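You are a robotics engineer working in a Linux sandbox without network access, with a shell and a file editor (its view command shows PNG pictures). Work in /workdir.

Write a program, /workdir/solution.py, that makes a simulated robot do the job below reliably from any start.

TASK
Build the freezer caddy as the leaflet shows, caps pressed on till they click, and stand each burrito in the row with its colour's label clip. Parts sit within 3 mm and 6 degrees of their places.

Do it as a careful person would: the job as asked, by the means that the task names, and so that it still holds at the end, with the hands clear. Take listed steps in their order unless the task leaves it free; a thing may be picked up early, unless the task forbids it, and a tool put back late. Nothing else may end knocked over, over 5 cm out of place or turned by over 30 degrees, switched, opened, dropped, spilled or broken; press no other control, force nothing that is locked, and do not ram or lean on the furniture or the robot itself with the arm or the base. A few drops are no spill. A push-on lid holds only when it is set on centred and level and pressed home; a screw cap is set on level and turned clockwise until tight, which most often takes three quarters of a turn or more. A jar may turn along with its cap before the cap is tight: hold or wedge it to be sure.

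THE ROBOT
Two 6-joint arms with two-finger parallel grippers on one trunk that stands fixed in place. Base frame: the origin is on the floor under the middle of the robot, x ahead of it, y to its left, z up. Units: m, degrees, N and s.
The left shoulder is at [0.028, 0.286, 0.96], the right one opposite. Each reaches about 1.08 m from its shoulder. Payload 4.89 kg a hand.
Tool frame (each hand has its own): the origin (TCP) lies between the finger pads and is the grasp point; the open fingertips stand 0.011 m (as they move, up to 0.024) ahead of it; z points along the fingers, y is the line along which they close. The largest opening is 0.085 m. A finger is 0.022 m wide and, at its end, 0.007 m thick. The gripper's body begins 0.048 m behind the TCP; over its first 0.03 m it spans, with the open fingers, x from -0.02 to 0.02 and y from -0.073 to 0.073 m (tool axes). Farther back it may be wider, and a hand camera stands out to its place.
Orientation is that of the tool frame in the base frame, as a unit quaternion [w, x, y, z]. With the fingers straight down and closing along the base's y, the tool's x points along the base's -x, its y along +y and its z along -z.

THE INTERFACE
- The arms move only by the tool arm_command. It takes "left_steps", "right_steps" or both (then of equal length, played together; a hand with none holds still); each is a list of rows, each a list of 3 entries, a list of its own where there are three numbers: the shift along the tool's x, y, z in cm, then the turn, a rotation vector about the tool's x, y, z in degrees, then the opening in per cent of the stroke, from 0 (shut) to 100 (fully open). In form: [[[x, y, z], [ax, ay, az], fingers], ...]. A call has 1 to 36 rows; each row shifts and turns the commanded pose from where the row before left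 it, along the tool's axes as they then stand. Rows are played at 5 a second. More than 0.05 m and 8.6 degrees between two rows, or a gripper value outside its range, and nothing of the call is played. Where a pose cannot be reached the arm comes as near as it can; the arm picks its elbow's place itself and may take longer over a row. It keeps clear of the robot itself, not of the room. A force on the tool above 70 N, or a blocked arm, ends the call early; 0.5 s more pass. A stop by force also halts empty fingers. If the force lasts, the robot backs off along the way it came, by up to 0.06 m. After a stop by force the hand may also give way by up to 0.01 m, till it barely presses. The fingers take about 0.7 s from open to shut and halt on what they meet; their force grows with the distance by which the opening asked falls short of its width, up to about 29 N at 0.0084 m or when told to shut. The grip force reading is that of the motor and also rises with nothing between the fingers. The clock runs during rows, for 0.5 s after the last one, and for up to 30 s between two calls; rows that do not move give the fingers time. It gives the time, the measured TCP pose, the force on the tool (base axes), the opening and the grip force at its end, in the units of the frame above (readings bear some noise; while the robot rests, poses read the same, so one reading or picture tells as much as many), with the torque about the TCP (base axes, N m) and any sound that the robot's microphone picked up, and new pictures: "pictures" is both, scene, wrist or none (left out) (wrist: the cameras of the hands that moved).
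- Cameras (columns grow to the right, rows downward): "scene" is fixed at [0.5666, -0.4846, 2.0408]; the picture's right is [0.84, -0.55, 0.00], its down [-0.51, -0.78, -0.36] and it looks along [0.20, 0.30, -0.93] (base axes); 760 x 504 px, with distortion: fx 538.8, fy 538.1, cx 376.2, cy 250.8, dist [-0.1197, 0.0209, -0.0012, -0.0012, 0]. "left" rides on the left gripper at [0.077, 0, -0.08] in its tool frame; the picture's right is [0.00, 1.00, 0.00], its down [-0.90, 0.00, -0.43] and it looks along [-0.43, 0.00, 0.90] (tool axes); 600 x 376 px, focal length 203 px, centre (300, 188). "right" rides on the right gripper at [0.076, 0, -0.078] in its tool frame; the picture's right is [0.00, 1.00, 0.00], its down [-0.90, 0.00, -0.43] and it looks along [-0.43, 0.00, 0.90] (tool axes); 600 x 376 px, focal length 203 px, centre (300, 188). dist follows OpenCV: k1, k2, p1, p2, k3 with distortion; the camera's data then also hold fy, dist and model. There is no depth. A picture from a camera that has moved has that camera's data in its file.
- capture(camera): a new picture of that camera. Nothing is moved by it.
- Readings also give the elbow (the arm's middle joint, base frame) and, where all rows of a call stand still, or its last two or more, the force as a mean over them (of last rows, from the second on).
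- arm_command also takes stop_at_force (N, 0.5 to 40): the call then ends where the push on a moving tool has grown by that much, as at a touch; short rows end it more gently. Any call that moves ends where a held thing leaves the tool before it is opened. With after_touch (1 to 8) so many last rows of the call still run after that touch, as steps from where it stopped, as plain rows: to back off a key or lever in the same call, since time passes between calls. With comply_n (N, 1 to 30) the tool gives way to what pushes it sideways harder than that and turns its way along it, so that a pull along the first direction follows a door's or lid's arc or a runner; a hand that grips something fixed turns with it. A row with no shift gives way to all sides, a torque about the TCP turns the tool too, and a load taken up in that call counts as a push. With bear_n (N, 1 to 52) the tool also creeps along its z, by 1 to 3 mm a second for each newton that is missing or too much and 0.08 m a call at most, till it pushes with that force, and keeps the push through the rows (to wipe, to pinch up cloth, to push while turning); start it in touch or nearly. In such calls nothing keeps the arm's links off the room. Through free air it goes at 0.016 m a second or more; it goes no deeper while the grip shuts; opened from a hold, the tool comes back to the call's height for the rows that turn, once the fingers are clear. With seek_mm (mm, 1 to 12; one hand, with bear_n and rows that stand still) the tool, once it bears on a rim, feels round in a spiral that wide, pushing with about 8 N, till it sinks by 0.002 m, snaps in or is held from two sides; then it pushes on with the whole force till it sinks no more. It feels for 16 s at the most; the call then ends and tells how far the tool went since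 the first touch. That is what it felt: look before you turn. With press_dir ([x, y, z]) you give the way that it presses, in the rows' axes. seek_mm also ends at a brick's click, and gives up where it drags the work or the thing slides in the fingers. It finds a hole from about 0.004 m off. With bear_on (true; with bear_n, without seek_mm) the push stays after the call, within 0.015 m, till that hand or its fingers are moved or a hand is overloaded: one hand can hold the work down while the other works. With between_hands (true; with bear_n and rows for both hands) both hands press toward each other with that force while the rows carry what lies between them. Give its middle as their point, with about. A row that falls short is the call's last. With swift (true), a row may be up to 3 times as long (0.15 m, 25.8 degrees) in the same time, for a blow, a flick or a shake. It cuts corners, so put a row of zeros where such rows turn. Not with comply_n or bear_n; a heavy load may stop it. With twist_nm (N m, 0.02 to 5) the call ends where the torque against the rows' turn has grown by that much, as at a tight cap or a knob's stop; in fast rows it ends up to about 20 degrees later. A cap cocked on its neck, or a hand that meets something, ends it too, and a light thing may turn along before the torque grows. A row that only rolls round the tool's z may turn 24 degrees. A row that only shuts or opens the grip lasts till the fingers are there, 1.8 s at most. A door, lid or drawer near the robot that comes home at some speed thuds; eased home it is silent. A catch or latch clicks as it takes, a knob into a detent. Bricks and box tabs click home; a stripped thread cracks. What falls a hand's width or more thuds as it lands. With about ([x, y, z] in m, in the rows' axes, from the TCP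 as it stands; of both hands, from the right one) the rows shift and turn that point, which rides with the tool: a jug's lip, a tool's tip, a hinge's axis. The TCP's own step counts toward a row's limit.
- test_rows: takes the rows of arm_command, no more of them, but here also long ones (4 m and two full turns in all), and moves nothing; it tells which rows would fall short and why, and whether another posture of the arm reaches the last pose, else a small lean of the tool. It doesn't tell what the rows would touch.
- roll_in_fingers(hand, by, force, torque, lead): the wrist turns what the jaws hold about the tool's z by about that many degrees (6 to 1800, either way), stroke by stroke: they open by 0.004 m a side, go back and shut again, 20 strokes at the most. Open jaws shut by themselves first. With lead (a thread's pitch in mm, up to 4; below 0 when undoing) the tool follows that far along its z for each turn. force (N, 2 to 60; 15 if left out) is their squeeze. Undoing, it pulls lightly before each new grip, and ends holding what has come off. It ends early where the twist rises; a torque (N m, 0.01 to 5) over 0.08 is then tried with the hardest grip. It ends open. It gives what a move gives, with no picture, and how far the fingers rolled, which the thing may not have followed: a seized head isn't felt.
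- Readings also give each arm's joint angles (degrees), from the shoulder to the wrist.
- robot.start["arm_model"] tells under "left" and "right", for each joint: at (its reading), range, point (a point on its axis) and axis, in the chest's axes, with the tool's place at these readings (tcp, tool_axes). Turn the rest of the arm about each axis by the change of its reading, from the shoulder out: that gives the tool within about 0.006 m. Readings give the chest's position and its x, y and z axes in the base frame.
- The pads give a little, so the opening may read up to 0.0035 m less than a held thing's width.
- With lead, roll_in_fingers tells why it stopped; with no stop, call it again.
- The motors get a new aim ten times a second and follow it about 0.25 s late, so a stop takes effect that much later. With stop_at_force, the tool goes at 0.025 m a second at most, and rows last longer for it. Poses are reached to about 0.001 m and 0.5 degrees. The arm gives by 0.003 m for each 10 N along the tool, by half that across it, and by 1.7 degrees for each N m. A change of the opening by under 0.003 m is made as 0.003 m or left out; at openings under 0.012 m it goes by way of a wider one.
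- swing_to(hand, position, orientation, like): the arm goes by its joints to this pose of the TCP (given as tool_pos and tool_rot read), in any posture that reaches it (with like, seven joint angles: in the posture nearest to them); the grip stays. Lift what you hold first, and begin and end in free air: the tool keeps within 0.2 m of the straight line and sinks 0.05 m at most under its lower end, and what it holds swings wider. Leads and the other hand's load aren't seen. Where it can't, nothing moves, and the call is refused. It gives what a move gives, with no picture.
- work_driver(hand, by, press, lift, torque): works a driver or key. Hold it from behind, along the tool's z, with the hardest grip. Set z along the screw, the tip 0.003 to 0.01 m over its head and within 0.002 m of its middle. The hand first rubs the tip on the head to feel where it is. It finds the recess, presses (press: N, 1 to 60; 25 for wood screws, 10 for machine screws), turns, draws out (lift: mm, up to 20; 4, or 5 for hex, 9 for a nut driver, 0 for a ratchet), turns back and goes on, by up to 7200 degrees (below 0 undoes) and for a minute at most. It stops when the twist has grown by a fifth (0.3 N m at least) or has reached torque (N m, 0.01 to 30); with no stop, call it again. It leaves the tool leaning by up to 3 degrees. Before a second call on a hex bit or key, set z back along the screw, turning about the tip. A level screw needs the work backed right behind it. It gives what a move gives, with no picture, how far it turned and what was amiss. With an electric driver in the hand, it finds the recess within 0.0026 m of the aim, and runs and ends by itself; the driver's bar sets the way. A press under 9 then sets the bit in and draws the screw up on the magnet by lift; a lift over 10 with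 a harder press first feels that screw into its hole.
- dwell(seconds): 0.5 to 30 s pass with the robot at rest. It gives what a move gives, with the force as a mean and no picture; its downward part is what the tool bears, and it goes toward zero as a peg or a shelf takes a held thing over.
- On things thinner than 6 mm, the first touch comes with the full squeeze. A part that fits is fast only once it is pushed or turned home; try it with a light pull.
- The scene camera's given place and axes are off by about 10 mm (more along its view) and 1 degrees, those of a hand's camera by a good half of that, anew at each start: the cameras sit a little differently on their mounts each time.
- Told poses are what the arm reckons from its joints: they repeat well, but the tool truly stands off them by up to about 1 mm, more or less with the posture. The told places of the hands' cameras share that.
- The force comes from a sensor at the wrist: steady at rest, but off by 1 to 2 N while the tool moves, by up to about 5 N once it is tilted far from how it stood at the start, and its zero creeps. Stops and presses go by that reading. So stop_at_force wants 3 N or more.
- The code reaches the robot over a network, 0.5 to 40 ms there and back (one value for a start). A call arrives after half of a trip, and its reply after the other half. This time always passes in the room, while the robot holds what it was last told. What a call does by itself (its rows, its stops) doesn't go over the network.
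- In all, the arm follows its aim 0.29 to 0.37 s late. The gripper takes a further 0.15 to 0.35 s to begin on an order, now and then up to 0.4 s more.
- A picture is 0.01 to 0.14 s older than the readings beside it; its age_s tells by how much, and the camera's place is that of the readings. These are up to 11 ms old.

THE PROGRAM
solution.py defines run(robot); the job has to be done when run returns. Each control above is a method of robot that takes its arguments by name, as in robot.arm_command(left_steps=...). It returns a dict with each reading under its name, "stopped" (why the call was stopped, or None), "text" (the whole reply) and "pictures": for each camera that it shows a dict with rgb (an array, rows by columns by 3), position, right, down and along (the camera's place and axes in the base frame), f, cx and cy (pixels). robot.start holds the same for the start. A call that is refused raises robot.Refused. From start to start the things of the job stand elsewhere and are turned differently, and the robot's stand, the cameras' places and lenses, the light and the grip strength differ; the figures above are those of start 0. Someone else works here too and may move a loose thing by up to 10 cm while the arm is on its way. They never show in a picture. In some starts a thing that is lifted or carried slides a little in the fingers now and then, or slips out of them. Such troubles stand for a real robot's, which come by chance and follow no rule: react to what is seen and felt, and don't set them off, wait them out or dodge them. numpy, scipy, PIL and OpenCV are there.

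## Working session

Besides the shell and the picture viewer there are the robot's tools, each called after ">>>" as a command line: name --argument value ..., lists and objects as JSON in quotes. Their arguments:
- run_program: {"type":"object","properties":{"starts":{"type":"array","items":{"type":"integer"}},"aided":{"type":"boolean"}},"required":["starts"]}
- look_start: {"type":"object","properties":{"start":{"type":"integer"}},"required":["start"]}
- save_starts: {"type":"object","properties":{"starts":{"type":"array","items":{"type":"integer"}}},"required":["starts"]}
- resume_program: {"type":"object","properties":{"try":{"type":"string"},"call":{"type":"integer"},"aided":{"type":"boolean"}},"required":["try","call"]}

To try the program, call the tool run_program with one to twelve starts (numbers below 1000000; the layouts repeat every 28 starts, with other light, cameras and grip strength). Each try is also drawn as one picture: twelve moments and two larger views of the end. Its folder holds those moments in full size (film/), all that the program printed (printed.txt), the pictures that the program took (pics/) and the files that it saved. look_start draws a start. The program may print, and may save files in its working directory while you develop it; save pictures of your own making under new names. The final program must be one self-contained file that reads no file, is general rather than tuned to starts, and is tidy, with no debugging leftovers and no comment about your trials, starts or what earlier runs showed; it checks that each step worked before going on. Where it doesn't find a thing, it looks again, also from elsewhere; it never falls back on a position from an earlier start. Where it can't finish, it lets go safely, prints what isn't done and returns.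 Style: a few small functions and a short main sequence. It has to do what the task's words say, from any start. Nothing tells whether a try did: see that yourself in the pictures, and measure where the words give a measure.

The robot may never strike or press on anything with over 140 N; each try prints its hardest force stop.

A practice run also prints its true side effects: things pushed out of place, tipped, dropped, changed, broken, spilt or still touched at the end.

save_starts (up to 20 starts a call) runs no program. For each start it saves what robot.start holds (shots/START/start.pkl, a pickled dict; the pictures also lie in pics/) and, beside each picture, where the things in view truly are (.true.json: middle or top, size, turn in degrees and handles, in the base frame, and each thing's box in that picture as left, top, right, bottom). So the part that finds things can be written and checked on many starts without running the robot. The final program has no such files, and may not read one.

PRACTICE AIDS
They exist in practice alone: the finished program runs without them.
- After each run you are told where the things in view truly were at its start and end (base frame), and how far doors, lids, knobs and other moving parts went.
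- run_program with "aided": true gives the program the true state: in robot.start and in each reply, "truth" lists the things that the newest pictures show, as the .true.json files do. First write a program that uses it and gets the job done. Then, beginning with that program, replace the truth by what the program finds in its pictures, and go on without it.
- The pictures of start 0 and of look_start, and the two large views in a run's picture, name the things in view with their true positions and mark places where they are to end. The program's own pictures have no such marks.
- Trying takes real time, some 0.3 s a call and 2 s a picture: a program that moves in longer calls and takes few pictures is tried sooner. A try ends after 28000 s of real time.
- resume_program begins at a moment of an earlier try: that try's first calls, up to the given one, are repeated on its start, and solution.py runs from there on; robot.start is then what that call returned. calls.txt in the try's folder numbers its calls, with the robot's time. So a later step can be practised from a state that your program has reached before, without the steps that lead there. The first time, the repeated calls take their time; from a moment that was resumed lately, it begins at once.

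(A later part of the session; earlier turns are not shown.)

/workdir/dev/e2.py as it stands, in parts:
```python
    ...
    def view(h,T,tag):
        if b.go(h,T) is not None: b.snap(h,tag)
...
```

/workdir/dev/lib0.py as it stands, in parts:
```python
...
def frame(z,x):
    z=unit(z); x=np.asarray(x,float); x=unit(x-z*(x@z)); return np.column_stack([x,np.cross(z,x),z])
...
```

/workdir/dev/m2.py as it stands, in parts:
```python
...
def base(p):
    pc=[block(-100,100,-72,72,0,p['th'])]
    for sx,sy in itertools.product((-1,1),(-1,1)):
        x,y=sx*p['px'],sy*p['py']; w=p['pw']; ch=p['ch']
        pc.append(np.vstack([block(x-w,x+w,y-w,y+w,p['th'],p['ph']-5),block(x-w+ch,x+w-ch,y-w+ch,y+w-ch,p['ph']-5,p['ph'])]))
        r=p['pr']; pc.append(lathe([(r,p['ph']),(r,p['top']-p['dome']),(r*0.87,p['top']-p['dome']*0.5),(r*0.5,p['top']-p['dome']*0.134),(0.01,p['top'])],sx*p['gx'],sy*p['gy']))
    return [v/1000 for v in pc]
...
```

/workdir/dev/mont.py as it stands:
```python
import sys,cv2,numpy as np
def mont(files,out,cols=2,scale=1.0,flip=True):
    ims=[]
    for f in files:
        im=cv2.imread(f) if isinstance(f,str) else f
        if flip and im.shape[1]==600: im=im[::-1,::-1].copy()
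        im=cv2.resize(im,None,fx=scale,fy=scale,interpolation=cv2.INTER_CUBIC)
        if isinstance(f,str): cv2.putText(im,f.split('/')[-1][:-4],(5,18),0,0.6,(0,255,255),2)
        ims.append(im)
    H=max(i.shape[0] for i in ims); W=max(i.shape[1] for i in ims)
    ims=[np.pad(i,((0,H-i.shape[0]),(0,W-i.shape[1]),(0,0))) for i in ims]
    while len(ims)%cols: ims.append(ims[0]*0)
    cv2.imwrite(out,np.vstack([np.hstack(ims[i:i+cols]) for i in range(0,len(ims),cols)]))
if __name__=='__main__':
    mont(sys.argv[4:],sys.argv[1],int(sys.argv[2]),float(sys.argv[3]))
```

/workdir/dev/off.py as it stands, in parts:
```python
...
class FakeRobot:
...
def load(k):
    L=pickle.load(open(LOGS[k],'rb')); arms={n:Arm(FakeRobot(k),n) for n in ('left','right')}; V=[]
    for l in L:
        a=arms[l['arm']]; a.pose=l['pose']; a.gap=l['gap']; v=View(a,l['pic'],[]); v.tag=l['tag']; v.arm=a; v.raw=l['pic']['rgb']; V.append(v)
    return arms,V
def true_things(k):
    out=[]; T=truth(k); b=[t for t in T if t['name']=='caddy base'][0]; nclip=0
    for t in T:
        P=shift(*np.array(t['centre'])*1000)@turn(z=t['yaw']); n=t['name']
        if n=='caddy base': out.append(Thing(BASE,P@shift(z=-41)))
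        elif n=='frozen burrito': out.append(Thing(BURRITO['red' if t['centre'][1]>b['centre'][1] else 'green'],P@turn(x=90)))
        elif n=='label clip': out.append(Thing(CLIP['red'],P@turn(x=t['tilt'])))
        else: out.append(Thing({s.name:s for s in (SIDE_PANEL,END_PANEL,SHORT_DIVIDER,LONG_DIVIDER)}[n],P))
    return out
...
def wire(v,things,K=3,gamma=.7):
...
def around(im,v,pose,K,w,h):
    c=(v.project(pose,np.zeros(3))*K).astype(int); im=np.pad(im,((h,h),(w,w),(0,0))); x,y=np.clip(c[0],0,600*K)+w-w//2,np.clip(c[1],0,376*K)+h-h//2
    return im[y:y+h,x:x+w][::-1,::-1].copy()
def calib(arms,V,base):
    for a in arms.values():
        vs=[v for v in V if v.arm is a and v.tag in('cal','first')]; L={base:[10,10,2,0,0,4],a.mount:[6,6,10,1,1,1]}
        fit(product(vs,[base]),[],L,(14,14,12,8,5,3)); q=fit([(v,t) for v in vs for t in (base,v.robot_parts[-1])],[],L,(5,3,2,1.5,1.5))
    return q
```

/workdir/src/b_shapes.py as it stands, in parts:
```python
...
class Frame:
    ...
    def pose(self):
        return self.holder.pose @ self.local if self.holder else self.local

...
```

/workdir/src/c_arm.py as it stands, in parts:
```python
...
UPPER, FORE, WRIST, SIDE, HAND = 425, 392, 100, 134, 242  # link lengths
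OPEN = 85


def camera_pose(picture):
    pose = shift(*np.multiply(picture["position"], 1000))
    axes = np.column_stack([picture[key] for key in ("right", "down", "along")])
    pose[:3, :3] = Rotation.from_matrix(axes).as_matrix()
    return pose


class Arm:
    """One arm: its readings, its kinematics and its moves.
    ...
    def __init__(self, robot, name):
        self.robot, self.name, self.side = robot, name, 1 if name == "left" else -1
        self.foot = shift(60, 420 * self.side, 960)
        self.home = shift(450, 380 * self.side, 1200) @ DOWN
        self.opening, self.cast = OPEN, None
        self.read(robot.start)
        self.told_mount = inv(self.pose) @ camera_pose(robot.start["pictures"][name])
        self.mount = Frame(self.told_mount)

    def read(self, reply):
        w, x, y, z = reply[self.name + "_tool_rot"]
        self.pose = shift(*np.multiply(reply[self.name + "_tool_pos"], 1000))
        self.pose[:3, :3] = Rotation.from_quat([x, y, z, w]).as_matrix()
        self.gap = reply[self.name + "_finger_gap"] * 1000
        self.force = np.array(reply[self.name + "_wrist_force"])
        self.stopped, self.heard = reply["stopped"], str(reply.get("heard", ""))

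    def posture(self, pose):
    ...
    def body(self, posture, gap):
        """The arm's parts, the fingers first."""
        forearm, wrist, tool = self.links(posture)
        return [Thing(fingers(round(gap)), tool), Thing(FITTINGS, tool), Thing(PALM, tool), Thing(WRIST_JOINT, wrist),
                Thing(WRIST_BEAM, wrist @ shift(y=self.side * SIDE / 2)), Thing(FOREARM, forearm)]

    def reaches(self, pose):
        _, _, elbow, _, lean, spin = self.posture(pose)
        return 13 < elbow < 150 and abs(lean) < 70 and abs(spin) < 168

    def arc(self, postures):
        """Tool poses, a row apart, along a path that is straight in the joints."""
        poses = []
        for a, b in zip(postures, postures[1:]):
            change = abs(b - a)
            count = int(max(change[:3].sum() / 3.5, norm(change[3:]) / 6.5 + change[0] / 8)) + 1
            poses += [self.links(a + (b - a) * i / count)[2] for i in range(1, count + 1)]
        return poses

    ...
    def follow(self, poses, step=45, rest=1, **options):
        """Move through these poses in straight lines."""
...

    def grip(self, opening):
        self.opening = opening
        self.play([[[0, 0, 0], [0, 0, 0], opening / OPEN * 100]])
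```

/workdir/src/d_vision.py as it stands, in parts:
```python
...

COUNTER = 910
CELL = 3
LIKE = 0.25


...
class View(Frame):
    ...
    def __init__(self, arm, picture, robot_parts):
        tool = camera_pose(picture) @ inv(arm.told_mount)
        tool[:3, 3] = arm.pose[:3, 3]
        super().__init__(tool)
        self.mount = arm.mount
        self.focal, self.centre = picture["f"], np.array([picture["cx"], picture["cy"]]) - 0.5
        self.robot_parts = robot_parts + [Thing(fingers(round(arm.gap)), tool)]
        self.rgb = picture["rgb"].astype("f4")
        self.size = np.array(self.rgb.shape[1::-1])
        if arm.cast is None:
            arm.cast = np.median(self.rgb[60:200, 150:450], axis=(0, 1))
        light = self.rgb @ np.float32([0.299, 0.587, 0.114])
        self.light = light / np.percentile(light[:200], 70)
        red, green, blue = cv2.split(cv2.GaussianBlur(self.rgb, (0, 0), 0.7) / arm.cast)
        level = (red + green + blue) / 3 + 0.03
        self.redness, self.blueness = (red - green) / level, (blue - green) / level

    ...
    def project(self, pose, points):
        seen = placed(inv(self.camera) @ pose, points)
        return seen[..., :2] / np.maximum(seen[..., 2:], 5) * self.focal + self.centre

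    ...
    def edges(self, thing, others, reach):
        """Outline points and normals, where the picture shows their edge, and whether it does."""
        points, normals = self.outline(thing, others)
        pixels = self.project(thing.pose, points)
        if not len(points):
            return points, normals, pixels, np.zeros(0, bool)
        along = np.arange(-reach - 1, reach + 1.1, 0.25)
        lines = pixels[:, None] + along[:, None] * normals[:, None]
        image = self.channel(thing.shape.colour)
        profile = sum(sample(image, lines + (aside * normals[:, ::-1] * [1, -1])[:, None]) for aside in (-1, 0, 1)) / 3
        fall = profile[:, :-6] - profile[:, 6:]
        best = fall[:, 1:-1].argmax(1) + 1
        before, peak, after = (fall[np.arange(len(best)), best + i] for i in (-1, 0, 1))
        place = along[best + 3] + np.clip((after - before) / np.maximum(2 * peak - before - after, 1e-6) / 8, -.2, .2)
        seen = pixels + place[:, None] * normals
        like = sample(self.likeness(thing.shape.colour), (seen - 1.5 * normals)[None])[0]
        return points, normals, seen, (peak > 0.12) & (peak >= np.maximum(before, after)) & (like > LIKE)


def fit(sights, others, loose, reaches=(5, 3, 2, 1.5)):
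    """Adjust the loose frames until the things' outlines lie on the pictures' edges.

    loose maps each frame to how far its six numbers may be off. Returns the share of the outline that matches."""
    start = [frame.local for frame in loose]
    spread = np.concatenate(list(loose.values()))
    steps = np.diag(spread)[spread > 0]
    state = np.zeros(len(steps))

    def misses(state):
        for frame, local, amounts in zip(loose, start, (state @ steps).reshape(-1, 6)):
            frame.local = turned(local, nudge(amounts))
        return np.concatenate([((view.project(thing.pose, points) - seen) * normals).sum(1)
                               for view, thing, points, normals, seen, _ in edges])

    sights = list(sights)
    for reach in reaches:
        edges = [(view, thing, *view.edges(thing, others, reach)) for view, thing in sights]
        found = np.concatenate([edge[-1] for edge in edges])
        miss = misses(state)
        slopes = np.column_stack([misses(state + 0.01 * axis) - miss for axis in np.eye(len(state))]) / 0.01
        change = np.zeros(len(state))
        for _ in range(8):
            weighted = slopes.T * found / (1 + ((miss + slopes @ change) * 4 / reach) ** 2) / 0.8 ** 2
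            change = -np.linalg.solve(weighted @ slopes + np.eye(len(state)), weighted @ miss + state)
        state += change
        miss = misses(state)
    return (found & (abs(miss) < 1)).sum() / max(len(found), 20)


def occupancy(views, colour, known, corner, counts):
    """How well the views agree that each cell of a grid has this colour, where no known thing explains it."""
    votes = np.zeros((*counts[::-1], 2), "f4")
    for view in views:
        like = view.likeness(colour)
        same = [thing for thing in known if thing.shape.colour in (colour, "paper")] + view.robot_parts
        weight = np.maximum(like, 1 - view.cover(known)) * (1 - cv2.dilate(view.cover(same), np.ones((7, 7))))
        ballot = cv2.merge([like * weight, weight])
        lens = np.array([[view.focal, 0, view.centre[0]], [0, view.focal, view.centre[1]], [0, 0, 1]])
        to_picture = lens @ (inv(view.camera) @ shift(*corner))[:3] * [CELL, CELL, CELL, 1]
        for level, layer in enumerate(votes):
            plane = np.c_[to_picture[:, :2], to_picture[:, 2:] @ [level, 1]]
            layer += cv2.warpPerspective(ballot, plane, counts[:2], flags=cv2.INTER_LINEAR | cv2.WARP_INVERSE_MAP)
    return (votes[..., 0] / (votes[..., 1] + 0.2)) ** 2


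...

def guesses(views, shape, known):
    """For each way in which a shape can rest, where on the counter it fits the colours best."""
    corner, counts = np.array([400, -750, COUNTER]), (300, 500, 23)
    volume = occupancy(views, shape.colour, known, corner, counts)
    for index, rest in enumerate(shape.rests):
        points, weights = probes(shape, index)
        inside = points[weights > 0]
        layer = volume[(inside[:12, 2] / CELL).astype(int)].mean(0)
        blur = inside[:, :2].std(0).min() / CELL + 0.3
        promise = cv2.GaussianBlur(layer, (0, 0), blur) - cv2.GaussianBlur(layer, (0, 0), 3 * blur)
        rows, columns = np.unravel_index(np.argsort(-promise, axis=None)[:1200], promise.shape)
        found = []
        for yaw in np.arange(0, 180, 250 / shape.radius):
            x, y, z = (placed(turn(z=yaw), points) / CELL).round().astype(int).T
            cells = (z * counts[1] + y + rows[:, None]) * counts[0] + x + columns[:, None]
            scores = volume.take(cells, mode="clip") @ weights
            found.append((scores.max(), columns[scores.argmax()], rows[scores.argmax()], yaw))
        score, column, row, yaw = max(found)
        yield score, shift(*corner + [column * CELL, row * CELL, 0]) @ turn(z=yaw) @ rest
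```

View /workdir/v/a.png

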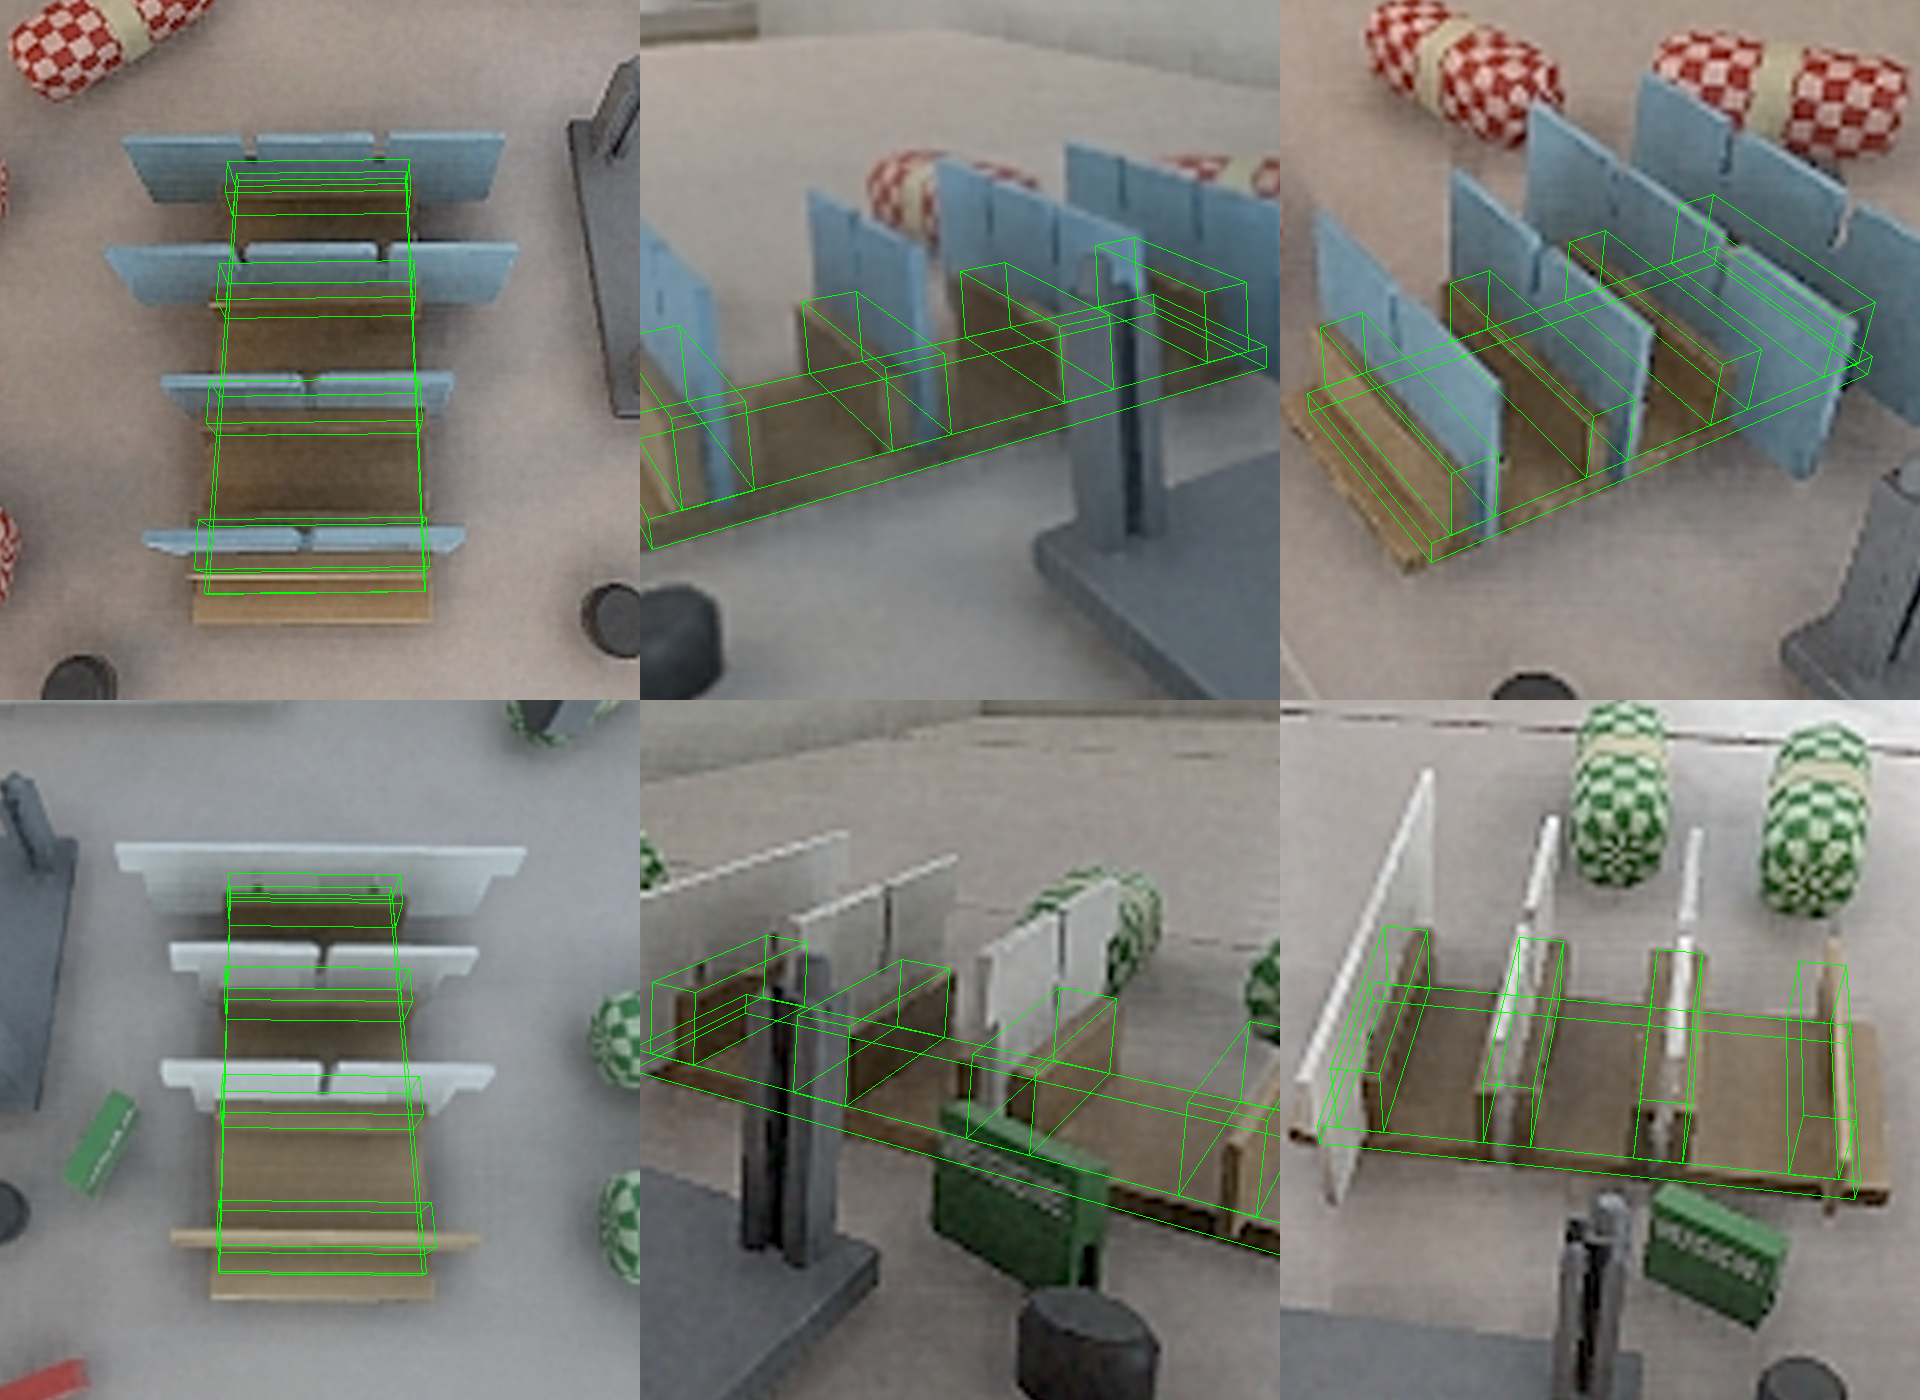

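```bash
cd /workdir/dev && df -h /workdir | tail -1; du -sh ../runs; ls ../runs/011_start0 ../runs/011_start0/pics | head -20 | tr '\n' ' '; cat ../runs/011_start0/pics/$(ls ../runs/011_start0/pics | grep json | grep -v true | sed -n 5p); cat > t21.py <<'E'
from off import *
for k in range(28):
    TT=true_things(k); o=[]
    for t in TT:
        p=t.pose[:3,3]; d=min(np.hypot(p[0]-60,p[1]-s*420) for s in(-1,1))
        if d>900 and ('burrito' in t.shape.name or 'clip' in t.shape.name):
            ax=t.pose[:3,2] if 'burrito' in t.shape.name else t.pose[:3,0]
            o.append('%s %.0f %.0f d%.0f ax%.0f'%(t.shape.name[-4:],p[0],p[1],d,(np.degrees(np.arctan2(ax[1],ax[0])-np.arctan2(p[1]+420,p[0]-60))+90)%180-90))
    print(k,len(TT),'; '.join(o))
ims=[]
for k in (11,0,15):
    arms,V=load(k); TT=true_things(k); calib(arms,V,[t for t in TT if t.shape is BASE][0])
    for t in [t for t in TT if 'clip' in t.shape.name]:
        for s in (-1,1):
            def sc(v):
                e=(inv(t.pose)@v.camera)[:3,3]; uv=v.project(t.pose,np.zeros(3)); return s*e[1]/norm(e)**3*(0<uv[0]<590 and 10<uv[1]<200)
            v=max(V,key=sc); ims.append(around(wire(v,[],6),v,t.pose,6,300,300))
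mont(ims,'../v/a.png',6,1,False)
E
python3 t21.py
```

```text
/dev/vda        252G  2.0G   80G   3% /
412M	../runs
../runs/011_start0: calls.txt film film.png log.pkl pics printed.txt solution.py  ../runs/011_start0/pics: 000_left.json 000_left.png 000_right.json 000_right.png 000_scene.json 000_scene.png 006_left.json 006_left.png 009_left.json 009_left.png {"position": [0.6892, -0.0515, 1.1971], "right": [-0.3046, 0.9525, 0.0001], "down": [0.7734, 0.2473, 0.5836], "along": [0.5559, 0.1779, -0.812], "f": 203.3, "cx": 300.0, "cy": 188.0, "age_s": 0.111}0 16 rito 1077 -383 d1018 ax85
1 16 clip 1030 -355 d972 ax19; rito 960 -393 d900 ax-70
2 16 rito 1031 -298 d979 ax86
3 16 clip 979 -184 d949 ax33; rito 1044 -239 d1001 ax81
4 16 clip 969 -246 d926 ax-53
5 16 rito 973 -374 d914 ax72
6 16 rito 1069 -386 d1010 ax-81
7 16 rito 1028 -296 d976 ax-50
8 16 clip 960 -55 d971 ax-75; rito 991 -245 d947 ax-60
9 16 rito 1092 -388 d1032 ax-53
10 16 clip 928 -143 d911 ax68; rito 1023 -338 d966 ax-44
11 16 rito 1141 -379 d1082 ax-37
12 16 rito 1066 -388 d1007 ax-49
13 16 clip 1010 -226 d970 ax-59; rito 1008 -412 d948 ax81
14 16 rito 1053 -196 d1018 ax-82
15 16 rito 1072 -333 d1016 ax-44
16 16 clip 978 -190 d946 ax40; rito 1061 -371 d1002 ax-83
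17 16 clip 946 -49 d961 ax-81; rito 963 -248 d919 ax86
18 16 rito 1039 -314 d985 ax-63
19 16 rito 1051 -287 d1000 ax-67
20 16 clip 987 -64 d993 ax-32; rito 963 -197 d930 ax-87
21 16 clip 996 -223 d957 ax-55; rito 1022 -343 d965 ax-64
22 16 clip 932 -87 d933 ax-80; rito 1093 -286 d1042 ax-60
23 16 clip 1018 -232 d976 ax26; rito 960 -322 d905 ax-74
24 16 rito 1044 -238 d1001 ax-74
25 16 rito 1057 -387 d998 ax-73
26 16 clip 968 -104 d961 ax-41; rito 1014 -262 d967 ax-65
27 16 clip 974 -103 d967 ax-42; rito 1094 -287 d1043 ax79
```

View /workdir/v/a.png

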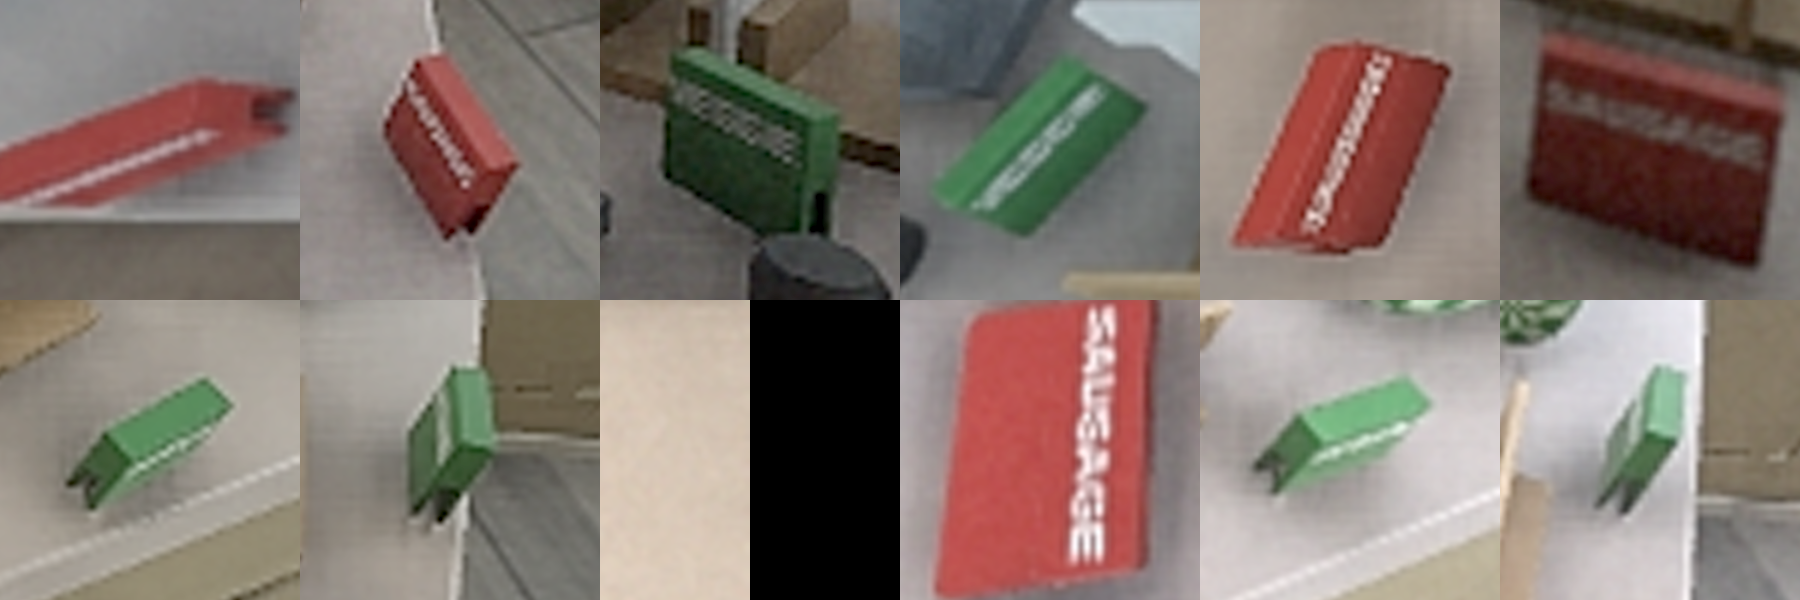

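```bash
cd /workdir && cat > src/a_geometry.py <<'E'
"""Build the freezer caddy and fill it, with two arms and their hand cameras.

Lengths are in mm, angles in degrees, poses are 4 x 4 matrices in the robot's base frame.
The caddy's own frame lies on the counter under its middle: x to the right, y to the back.
"""
import heapq
from collections import namedtuple
from functools import lru_cache
from itertools import chain, islice, product

import cv2
import numpy as np
from numpy.linalg import inv, norm
from scipy.spatial.transform import Rotation


class Trouble(Exception):
    """A step did not work out."""


# ---------------------------------------------------------------- poses

def shift(x=0, y=0, z=0):
    pose = np.eye(4)
    pose[:3, 3] = x, y, z
    return pose


def turn(x=0, y=0, z=0):
    pose = np.eye(4)
    pose[:3, :3] = cv2.Rodrigues(np.radians([x, y, z]))[0]
    return pose


def nudge(amounts):
    """The pose for six numbers: a shift and a rotation vector."""
    return shift(*amounts[:3]) @ turn(*amounts[3:])


def offset(a, b):
    """The six numbers that lead from pose a to pose b, in a's axes."""
    step = inv(a) @ b
    return np.r_[step[:3, 3], Rotation.from_matrix(step[:3, :3]).as_rotvec(degrees=True)]


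def within(a, b, distance, angle):
    way = offset(a, b)
    return norm(way[:3]) <= distance and norm(way[3:]) <= angle


def turned(pose, motion):
    """The pose after a motion about its own origin, along the outer axes."""
    return shift(*pose[:3, 3]) @ motion @ shift(*-pose[:3, 3]) @ pose


def placed(pose, points):
    return points @ pose[:3, :3].T + pose[:3, 3]


STILL = np.eye(4)
DOWN = turn(y=180)  # fingers down, camera on the side of -x


def pointing(heading, tilt):
    """A tool orientation whose fingers lean by tilt toward heading."""
    return turn(z=heading) @ turn(y=-tilt) @ DOWN


class Frame:
    """A pose, given relative to whatever holds it."""

    def __init__(self, local, holder=None):
        self.local, self.holder = local, holder

    @property
    def pose(self):
        return self.holder.pose @ self.local if self.holder else self.local

    def attach(self, holder):
        self.local, self.holder = inv(holder.pose) @ self.pose if holder else self.pose, holder


class Thing(Frame):
    def __init__(self, shape, local, holder=None):
        super().__init__(local, holder)
        self.shape = shape
E
cat > src/b_shapes.py <<'E'


# ---------------------------------------------------------------- shapes

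def block(x, y, z):
    """The corners of a box; a side is a range, or a width about zero."""
    return np.array(list(product(*[s if np.ndim(s) else (-s / 2, s / 2) for s in (x, y, z)])), float)


def lathe(profile, x=0, y=0):
    angles = np.radians(np.arange(0, 360, 15))
    return np.array([(x + r * np.cos(a), y + r * np.sin(a), z) for r, z in profile for a in angles])


class Shape:
    """Convex pieces. Their boxes, with edges rounded off, stand in for them in tests of room and sight.

    Only the exact pieces are matched to pictures. The rests are the ways in which it can lie on the counter."""

    def __init__(self, name, colour, exact, rough=(), rounding=0, rests=(STILL,)):
        self.name, self.colour, self.rounding, self.rests = name, colour, rounding, rests
        self.exact, self.pieces = exact, [*exact, *rough]
        low, high = np.array([p.min(0) for p in self.pieces]), np.array([p.max(0) for p in self.pieces])
        self.middles, self.halves = (low + high) / 2, (high - low) / 2
        self.corners = np.vstack(self.pieces)
        self.radius = norm(self.corners, axis=1).max()

    def distance(self, points):
        outside = abs(points[:, None] - self.middles) - self.halves + self.rounding
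        return (norm(np.maximum(outside, 0), axis=2) + np.minimum(outside.max(2), 0)).min(1) - self.rounding

    def entry(self, eye, rays):
        """After how many of its lengths each ray meets each piece."""
        rays = np.where(abs(rays) < 1e-6, 1e-6, rays)[:, None]
        middle, half = (self.middles - eye) / rays, (self.halves - self.rounding / 6) / abs(rays)
        near, far = (middle - half).max(2), (middle + half).min(2)
        return np.where((near < far) & (far > 0), near, np.inf)

    @lru_cache(None)
    def balls(self):
        """Balls that fill the shape, as rows of x, y, z and radius."""
        balls = []
        for middle, half in zip(self.middles, self.halves):
            radius = half.min()
            axes = [np.linspace(radius - h, h - radius, int(np.ceil(2 * (h - radius) / max(radius, 6))) + 1)
                    for h in half]
            balls += [(*(middle + p), radius) for p in product(*axes)]
            balls += [(*(middle + p), self.rounding) for p in block(*2 * (half - self.rounding))]
        return np.unique(np.round(balls, 2), axis=0)


def clearance(movers, obstacles):
    """The least distance between two sets of things, up to 40 mm."""
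    centres = np.vstack([placed(mover.pose, mover.shape.balls()[:, :3]) for mover in movers])
    radii = np.concatenate([mover.shape.balls()[:, 3] for mover in movers])
    least = 40
    for thing in obstacles:
        pose = thing.pose
        near = norm(centres - pose[:3, 3], axis=1) < thing.shape.radius + radii + max(least, 0)
        if near.any():
            least = min(least, (thing.shape.distance((centres[near] - pose[:3, 3]) @ pose[:3, :3]) - radii[near]).min())
    return least


# ---------------------------------------------------------------- the robot's shapes

OPEN = 85
PAD = [(10.8, -38), (10.8, -4), (9.5, -0.9), (6.5, 0.4)]  # half of a finger's outline, back from its tip
FOREARM = Shape("forearm", "", [block(80, 80, (0, 435))], rounding=40)
WRIST_BEAM = Shape("wrist", "", [block(84, 230, 84)], rounding=38)
WRIST_JOINT = Shape("wrist", "", [block((-58, 142), 84, 84)], rounding=34)
PALM = Shape("palm", "", [block(78, 78, (-300, -74))], rounding=30)
FITTINGS = Shape("camera and plug", "", [block((35, 100), 42, (-118, -72)), block((-57, -26), 38, (-122, -74))])


def fingertip(gap):
    """How far the fingertips stand ahead of the tool point."""
    return np.sqrt(57 ** 2 - (gap / 2 - 5.7) ** 2) - 32.5


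@lru_cache(None)
def fingers(gap):
    half, tip = gap / 2 + 0.3, fingertip(gap)
    pads = [np.array([(side * x, s * y, tip + z) for x, z in PAD for side in (-1, 1) for y in (half, half + 6.4)])
            for s in (-1, 1)]
    links = [block(40, max(gap + 62, 124), (-80, tip - 66))]
    for s in (-1, 1):
        links += [block(15, (s * (half + 6), s * (half + 12)), (tip - 38, tip - 6)),
                  block(34, (s * half * 0.75, s * (half + 27)), (tip - 51, tip - 39)),
                  block(39, (s * half * 0.4, s * (half + 36)), (tip - 66, tip - 51))]
    return Shape("fingers", "black", pads, links)


# ---------------------------------------------------------------- the kit

Grasp = namedtuple("Grasp", "pose width opening cost")


def grasp(point, heading, tilt, beyond, width, opening, cost=0):
    """A grasp whose fingertips reach this far beyond a point of the part."""
    return Grasp(shift(*point) @ pointing(heading, tilt) @ shift(z=beyond - fingertip(width)), width, opening, cost)


class Part(Shape):
    """A shape to be put into the caddy.

    twins are the turns that leave it as it is, drops the heights from which it may slide home by itself."""

    def __init__(self, name, colour, exact, rests, twins, grasps, rounding=0, drops=(0,)):
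        super().__init__(name, colour, exact, rounding=rounding, rests=rests)
        self.twins, self.grasps, self.drops = twins, grasps, drops


HALF_TURN = [STILL, turn(z=180)]
ANY_TURN = [turn(z=angle) for angle in range(0, 360, 10)]


def panel(name, colour, length, ears=0):
    pieces = [block(length, 4, 60)] + [block(length + 2 * ears, 4, (10.5, 30))] * (ears > 0)
    grasps = [grasp((x, 0, 16), 0, tilt, 14, 4, 21, abs(x) / 3) for tilt in range(-45, 46, 15)
              for x in (0, -6, 6, -14, 14, -44, 44, -56, 56) if abs(x) < length / 2 - 20]
    return Part(name, colour, pieces, [shift(z=38), shift(z=2) @ turn(x=90)], HALF_TURN, grasps)


def cap():
    grasps = [grasp((0, 0, -5 + 11 * abs(np.sin(np.radians(tilt)))), 0, tilt, 0, 24, 38)
              for tilt in (0, 10, 20, 30, 40, 50, -15, -30)]
    profile = [(11, -8), (12, -7), (12, 5), (11.2, 7.1), (9, 8)]
    return Part("cap", "black", [lathe(profile)], [shift(z=8)], ANY_TURN[::2], grasps, rounding=4)


def clip(colour):
    by_faces = [grasp((0, 0, 7), 0, tilt, 9, 10, 22) for tilt in (0, 15, 30, 45, -15, -30)]
    by_ends = [grasp((0, y, z), heading, tilt * heading / 90, 0, 40, 54, 15) for heading in (90, -90)
               for y, z, tilt in ((0, 3, 0), (3, 6, 20), (2, 4, 35), (-4.5, 2, 45), (-3, 0, 90), (-4.5, 0, 135))]
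    rests = [shift(z=17), shift(z=5) @ turn(x=90)]
    return Part(colour + " clip", colour, [block(40, 10, 34)], rests, HALF_TURN, by_faces + by_ends, drops=(0, 4, 8))


def burrito(colour):
    roll = lathe([(r, z * end) for r, z in ((21, 38), (19, 46), (14.5, 52), (8, 55)) for end in (-1, 1)])
    grasps = [grasp((0, 0, z), 0, tilt * side, beyond, 42, 52, abs(z - 30) / 4 + 12 - beyond)
              for z in (35, 30, 15) for tilt in (35, 45, 60, 90) for side in (1, -1) for beyond in (12, 5)]
    twins = [twin @ end for twin in ANY_TURN for end in (STILL, turn(x=180))]
    return Part(colour + " burrito", colour, [roll], [shift(z=21) @ turn(x=90)], twins, grasps, 19, (0, 8, 16, 24))


COUNTER = 910  # its height
CORNERS = list(product((-1, 1), (1, -1)))
SLOTS = (75, 25, -25, -75)
TOP = Shape("counter", "", [block(3000, 3000, (-100, 0))])
LEAFLET = Shape("leaflet", "paper", [block(420, 2, (0, 297))])
LEAFLET_FOOT = Shape("leaflet", "paper", [block(420, (0, 170), (0, 2))])
RACK = Shape("rack", "wood", [block(90, 200, (0, 8))] + [block(90, (y - 8, y + 8), (8, 31)) for y in SLOTS])
BASE = Shape("base", "grey", [block(199.6, 143.6, (0, 12))]
             + [block((76.2 * x, 91.8 * x), (48.3 * y, 63.7 * y), (12, 72)) for x, y in CORNERS]
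             + [lathe([(4, 72), (4, 77), (3.5, 79), (2, 80.5)], 86 * x, 58 * y) for x, y in CORNERS])
SIDE_PANEL, END_PANEL = panel("side panel", "blue", 161), panel("end panel", "blue", 105)
SHORT_DIVIDER, LONG_DIVIDER = panel("short divider", "white", 107, 10.5), panel("long divider", "white", 163, 10.5)
CAP = cap()
RED_CLIP, GREEN_CLIP = clip("red"), clip("green")
RED_BURRITO, GREEN_BURRITO = burrito("red"), burrito("green")

# The leaflet's steps: what goes where in the caddy's frame.
STEPS = ([(SIDE_PANEL, shift(0, y, 42)) for y in (56, -56)]
         + [(END_PANEL, shift(x, 0, 42) @ turn(z=90)) for x in (84, -84)]
         + [(SHORT_DIVIDER, shift(x, 0, 42) @ turn(z=90)) for x in (-28, 28)]
         + [(LONG_DIVIDER, shift(0, 0, 42))]
         + [(CAP, shift(86 * x, 58 * y, 80.5)) for x, y in CORNERS]
         + [(RED_CLIP, shift(0, -56, 73)), (GREEN_CLIP, shift(0, 56, 73))]
         + [(RED_BURRITO, shift(x, -28, 67)) for x in (56, 0, -56)]
         + [(GREEN_BURRITO, shift(x, 28, 67)) for x in (-56, 0, 56)])

# Large things are looked for first, since a part of one could pass for a small one.
SEARCH_ORDER = ([RACK] * 2 + [SIDE_PANEL] * 2 + [END_PANEL] * 2 + [LONG_DIVIDER] + [SHORT_DIVIDER] * 2
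                + [RED_BURRITO] * 3 + [GREEN_BURRITO] * 3 + [RED_CLIP, GREEN_CLIP] + [CAP] * 4)
E
python3 - <<'E'
s=open('/workdir/src/c_arm.py').read()
s=s.replace("OPEN = 85\n","")
s=s.replace("self.opening, self.cast = OPEN, None\n","self.opening, self.held, self.cast = OPEN, None, None\n")
s=s.replace('''    def grip(self''','''    def settle(self, pose):
        """Move to a pose nearby, as exactly as the arm can."""
        for _ in range(3):
            if not within(self.pose, pose, 0.6, 0.35):
                self.follow([pose], step=20)

    def grip(self''')
s=s.replace('''    def arc(self''','''    def strain(self, pose):
        """How awkward a pose is for the arm."""
        _, _, elbow, _, _, spin = self.posture(pose)
        tilt, roll = np.degrees(np.arccos(np.clip(-pose[2, 2], -1, 1))), abs(np.degrees(np.arcsin(pose[2, 1])))
        return tilt / 3 + roll + max(28 - elbow, 0) + abs(spin) / 20 + max(abs(spin) - 130, 0) / 2

    def looking(self, target, orientation, distance):
        """The tool pose that shows a target from this distance, or from as near as the arm reaches."""
        sight = orientation[:3, :3] @ [-0.14, 0, 0.99]
        pose = shift(*target - distance * sight) @ orientation @ shift(*-self.told_mount[:3, 3])
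        toward_shoulder = (self.foot - pose)[:3, 3] / 100
        poses = [shift(*toward_shoulder[:2] * back) @ pose for back in range(40)]
        return next(filter(self.reaches, poses), None)

    def arc(self''')
open('/workdir/src/c_arm.py','w').write(s)
s=open('/workdir/src/d_vision.py').read()
s=s.replace("COUNTER = 910\nCELL = 3\nLIKE = 0.25\n","CELL = 3\n").replace("like > LIKE","like > 0.25")
s=s.replace('''        tool = camera_pose(picture) @ inv(arm.told_mount)
        tool[:3, 3] = arm.pose[:3, 3]
        super().__init__(tool)
''','''        super().__init__(arm.pose)
''').replace("Thing(fingers(round(arm.gap)), tool)]","Thing(fingers(round(arm.gap)), STILL, self)]")
s=s.replace("Returns the share of the outline that matches.","Returns for each thing the share of its outline that matches.")
s=s.replace('''    return (found & (abs(miss) < 1)).sum() / max(len(found), 20)
''','''    good = found & (abs(miss) < 1.2)
    owners = np.concatenate([[id(thing)] * len(points) for _, thing, points, *_ in edges])
    return {thing: good[owners == id(thing)].sum() / max((owners == id(thing)).sum(), 15) for _, thing in sights}
''')
s=s.replace("def occupancy(views, colour, known, corner, counts)","def occupancy(views, colour, known, corner, counts)").replace("(inv(view.camera) @ shift(*corner))[:3]","(inv(view.camera) @ corner)[:3]")
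s=s.replace("def guesses(views, shape, known):","def guesses(views, shape, known, site):").replace("corner, counts = np.array([400, -750, COUNTER]), (300, 500, 23)","corner, counts = site @ shift(-660, -225), (440, 190, 23)")
s=s.replace('''        score, column, row, yaw = max(found)
        yield score, shift(*corner + [column * CELL, row * CELL, 0]) @ turn(z=yaw) @ rest''','''        _, column, row, yaw = max(found)
        yield corner @ shift(column * CELL, row * CELL) @ turn(z=yaw) @ rest''')
open('/workdir/src/d_vision.py','w').write(s)
E
cat > src/e_plan.py <<'E'


# ---------------------------------------------------------------- planning

Hold = namedtuple("Hold", "cost arm grasp pose tool lift")  # pose is the part's, turned to suit the grasp
BACK = 80  # the straight way to a grasp and from it


def headroom(shape, pose, obstacles, margin):
    """How far a part has to rise from this pose to be clear of everything."""
    return next((lift for lift in range(10, 150, 5)
                 if clearance([Thing(shape, shift(z=lift) @ pose)], obstacles) >= margin), 150)


def room(arm, tool, gap, obstacles):
    """The arm's clearance in a pose; its larger parts are known less exactly than the fingers."""
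    hand, *links = arm.body(arm.posture(tool), gap)
    return min(clearance([hand], obstacles), clearance(links, obstacles) - 5)


def stances(shape, pose, arms, grasps, lift, drops, skews):
    """The holds on a part that the arms can reach."""
    for arm, grasp, twin in product(arms, grasps, shape.twins):
        level = pose @ twin @ grasp.pose
        if level[2, 2] > -0.45 or abs(level[2, 1]) > (0.52 if shape.rounding > 10 else 0.2):
            continue
        for drop, skew in product(drops, skews):
            swivel = turned(level @ shift(z=15), turn(z=skew)) @ shift(z=-15) @ inv(level) if skew else STILL
            tool = shift(z=drop) @ swivel @ level
            if all(map(arm.reaches, (tool, shift(z=lift - drop) @ tool, tool @ shift(z=-BACK)))):
                opened = grasp._replace(opening=min(grasp.opening + abs(skew), OPEN))
                yield Hold(grasp.cost + arm.strain(tool) + drop + abs(skew), arm, opened, tool @ inv(grasp.pose), tool,
                           lift - drop)


def holds(shape, pose, arms, grasps, obstacles, lift, drops=(0,), skews=(0,)):
    """The holds that touch nothing on the way in and out, the best first."""
    queue = [(hold.cost, index, False, hold)
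             for index, hold in enumerate(stances(shape, pose, arms, grasps, lift, drops, skews))]
    heapq.heapify(queue)
    while queue:
        cost, index, checked, hold = heapq.heappop(queue)
        if checked:
            yield hold._replace(cost=cost)
            continue
        tool, opening, least = hold.tool, hold.grasp.opening, 40
        for where, gap in ((tool, opening), (tool, hold.grasp.width), (tool @ shift(z=-25), opening),
                           (tool @ shift(z=-50), opening), (tool @ shift(z=-BACK), OPEN),
                           (shift(z=hold.lift / 2) @ tool, hold.grasp.width)):
            if least > 1:
                least = min(least, room(hold.arm, where, gap, obstacles))
        if least > 1:
            heapq.heappush(queue, (cost + 4 * max(6 - least, 0), index, True, hold))


def direct(shape, start, goal, arms, obstacles, drops=(0,), skews=(0,)):
    """The best pair of holds, with one grasp, for taking a part at start and leaving it at goal."""
    lift, hover = headroom(shape, start, obstacles, 5), headroom(shape, goal, obstacles, 16)
    best, least = None, np.inf
    for take in islice(holds(shape, start, arms, shape.grasps, obstacles, lift, skews=skews), 60):
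        if take.cost >= least:
            break
        leave = next(holds(shape, goal, [take.arm], [take.grasp], obstacles, hover, drops), None)
        if leave and take.cost + leave.cost < least:
            best, least = (take, leave), take.cost + leave.cost
    return best
E
cat > dev/t22.py <<'E'
from off import *
def scene(k):
    TT=true_things(k); base=[t for t in TT if t.shape is BASE][0]; B=base.pose
    sp=max([t for t in TT if t.shape is SIDE_PANEL],key=lambda t:t.pose[0,3]); ld=[t for t in TT if t.shape is LONG_DIVIDER][0]
    if B[0,1]<0: base.local=B=B@turn(z=180)
    R=[Thing(RACK,t.pose@shift(0,-75*np.sign(t.pose[0,1]),-38)) for t in (sp,ld)]
    cl=[t for t in TT if t.shape is RED_CLIP]; cl[1].shape=GREEN_CLIP
    for i in range(4): TT.append(Thing(CAP,B@shift(-100+i*45,-150,8)))
    return base,TT+R+[Thing(LEAFLET,B@shift(0,171)@turn(x=-30)),Thing(TOP,shift(z=910))]
def desc(h): 
    p=h.arm.posture(h.tool); return 't%.0f r%.0f e%.0f s%.0f'%(np.degrees(np.arccos(min(1,-h.tool[2,2]))),np.degrees(np.arcsin(h.tool[2,1])),p[2],p[5])
if __name__=='__main__':
  for k in map(int,sys.argv[1:]):
    arms=[Arm(FakeRobot(k),n) for n in ('left','right')]; base,TT=scene(k); o=[]; t0=time.time()
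    for shape,goal in STEPS:
        t=min([t for t in TT if t.shape is shape and t.holder is None],key=lambda t:t.pose[0,3]); ob=[x for x in TT if x is not t]
        p=direct(shape,t.pose,base.pose@goal,arms,ob,shape.drops)
        if p: o.append('%s%s c%.0f'%(shape.name[0]+shape.name.split()[-1][0],p[0].arm.name[0].upper(),p[0].cost+p[1].cost)+(' [%s > %s d%.0f]'%(desc(p[0]),desc(p[1]),p[1].pose[2,3]-910-goal[2,3]) if len(sys.argv)<4 else ''))
        else:
            h=next(holds(shape,t.pose,arms,shape.grasps,ob,headroom(shape,t.pose,ob,5),skews=range(-40,41,10) if 'burr' in shape.name else (0,)),None)
            g=next(holds(shape,base.pose@goal,arms,shape.grasps,ob,headroom(shape,base.pose@goal,ob,16),shape.drops),None)
            o.append('**%s pick:%s place:%s'%(shape.name,h and desc(h)+' o%d'%h.grasp.opening,g and desc(g)))
        t.local,t.holder=goal,base
    print(k,round(time.time()-t0),'; '.join(o if len(sys.argv)<4 else [x for x in o if x[0]=='*' or int(x.split(' c')[1])>70]),flush=True)
E
cd dev && sed -i "s/BURRITO\['red' if t\['centre'\]\[1\]>b\['centre'\]\[1\] else 'green'\]/RED_BURRITO if t['centre'][1]>b['centre'][1] else GREEN_BURRITO/; s/CLIP\['red'\]/RED_CLIP/" off.py && OMP_NUM_THREADS=1 python3 t22.py 0 19
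```

```text
0 28 spL c30 [t30 r0 e93 s-71 > t30 r0 e49 s-56 d0]; spL c6 [t0 r0 e67 s-65 > t0 r0 e39 s-48 d0]; epR c4 [t0 r0 e50 s72 > t0 r0 e38 s5 d0]; epL c5 [t0 r0 e84 s-61 > t0 r0 e48 s35 d0]; sdR c8 [t0 r0 e59 s-68 > t0 r0 e34 s-3 d0]; sdR c4 [t0 r0 e44 s-69 > t0 r0 e36 s1 d0]; ldR c47 [t30 r0 e36 s104 > t30 r0 e42 s-81 d0]; ccL c26 [t10 r0 e90 s-9 > t10 r0 e35 s-80 d0]; ccL c21 [t10 r0 e83 s-6 > t10 r0 e69 s8 d0]; ccR c29 [t10 r0 e87 s-33 > t10 r0 e30 s16 d0]; ccR c22 [t10 r0 e91 s-8 > t10 r0 e66 s37 d0]; rcR c13 [t0 r0 e76 s17 > t0 r0 e50 s89 d8]; gcL c35 [t30 r0 e29 s-26 > t30 r0 e47 s-56 d0]; rbL c40 [t30 r-0 e94 s-58 > t60 r0 e52 s49 d0]; rbL c48 [t30 r-0 e83 s-58 > t60 r0 e90 s-6 d8]; rbL c37 [t30 r-0 e54 s-44 > t60 r0 e98 s-8 d0]; gbR c63 [t30 r-0 e43 s-45 > t60 r0 e81 s-3 d24]; gbR c62 [t45 r-0 e65 s109 > t45 r0 e72 s39 d16]; **green burrito pick:t55 r0 e29 s-129 o85 place:t35 r0 e53 s1
19 22 spL c26 [t15 r0 e83 s-78 > t15 r0 e35 s-63 d0]; spL c6 [t0 r0 e64 s-73 > t0 r0 e47 s-55 d0]; epR c27 [t30 r0 e39 s74 > t30 r0 e58 s-1 d0]; epL c5 [t0 r0 e84 s-71 > t0 r0 e50 s27 d0]; sdR c29 [t30 r0 e40 s110 > t30 r0 e50 s-8 d0]; **short divider pick:None place:t15 r0 e45 s36; **long divider pick:t45 r0 e32 s130 o21 place:t15 r0 e49 s-61; ccL c27 [t10 r0 e94 s2 > t10 r0 e40 s-67 d0]; ccL c20 [t10 r0 e88 s5 > t10 r0 e73 s-1 d0]; ccL c44 [t20 r0 e90 s9 > t20 r0 e23 s-16 d0]; ccR c24 [t10 r0 e72 s47 > t10 r0 e45 s30 d0]; rcL c12 [t0 r0 e41 s34 > t0 r0 e42 s-55 d8]; gcL c35 [t30 r0 e87 s22 > t30 r0 e46 s-64 d0]; rbL c40 [t30 r-0 e100 s-76 > t60 r0 e64 s40 d0]; rbL c49 [t30 r-0 e83 s-69 > t60 r0 e93 s-12 d8]; rbL c38 [t30 r-0 e57 s-59 > t60 r0 e101 s-15 d0]; gbR c64 [t30 r-0 e42 s-58 > t60 r0 e61 s0 d24]; gbR c62 [t45 r-0 e45 s99 > t45 r0 e52 s32 d16]; gbR c116 [t36 r-20 e31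 s114 > t60 r0 e70 s5 d24]
```

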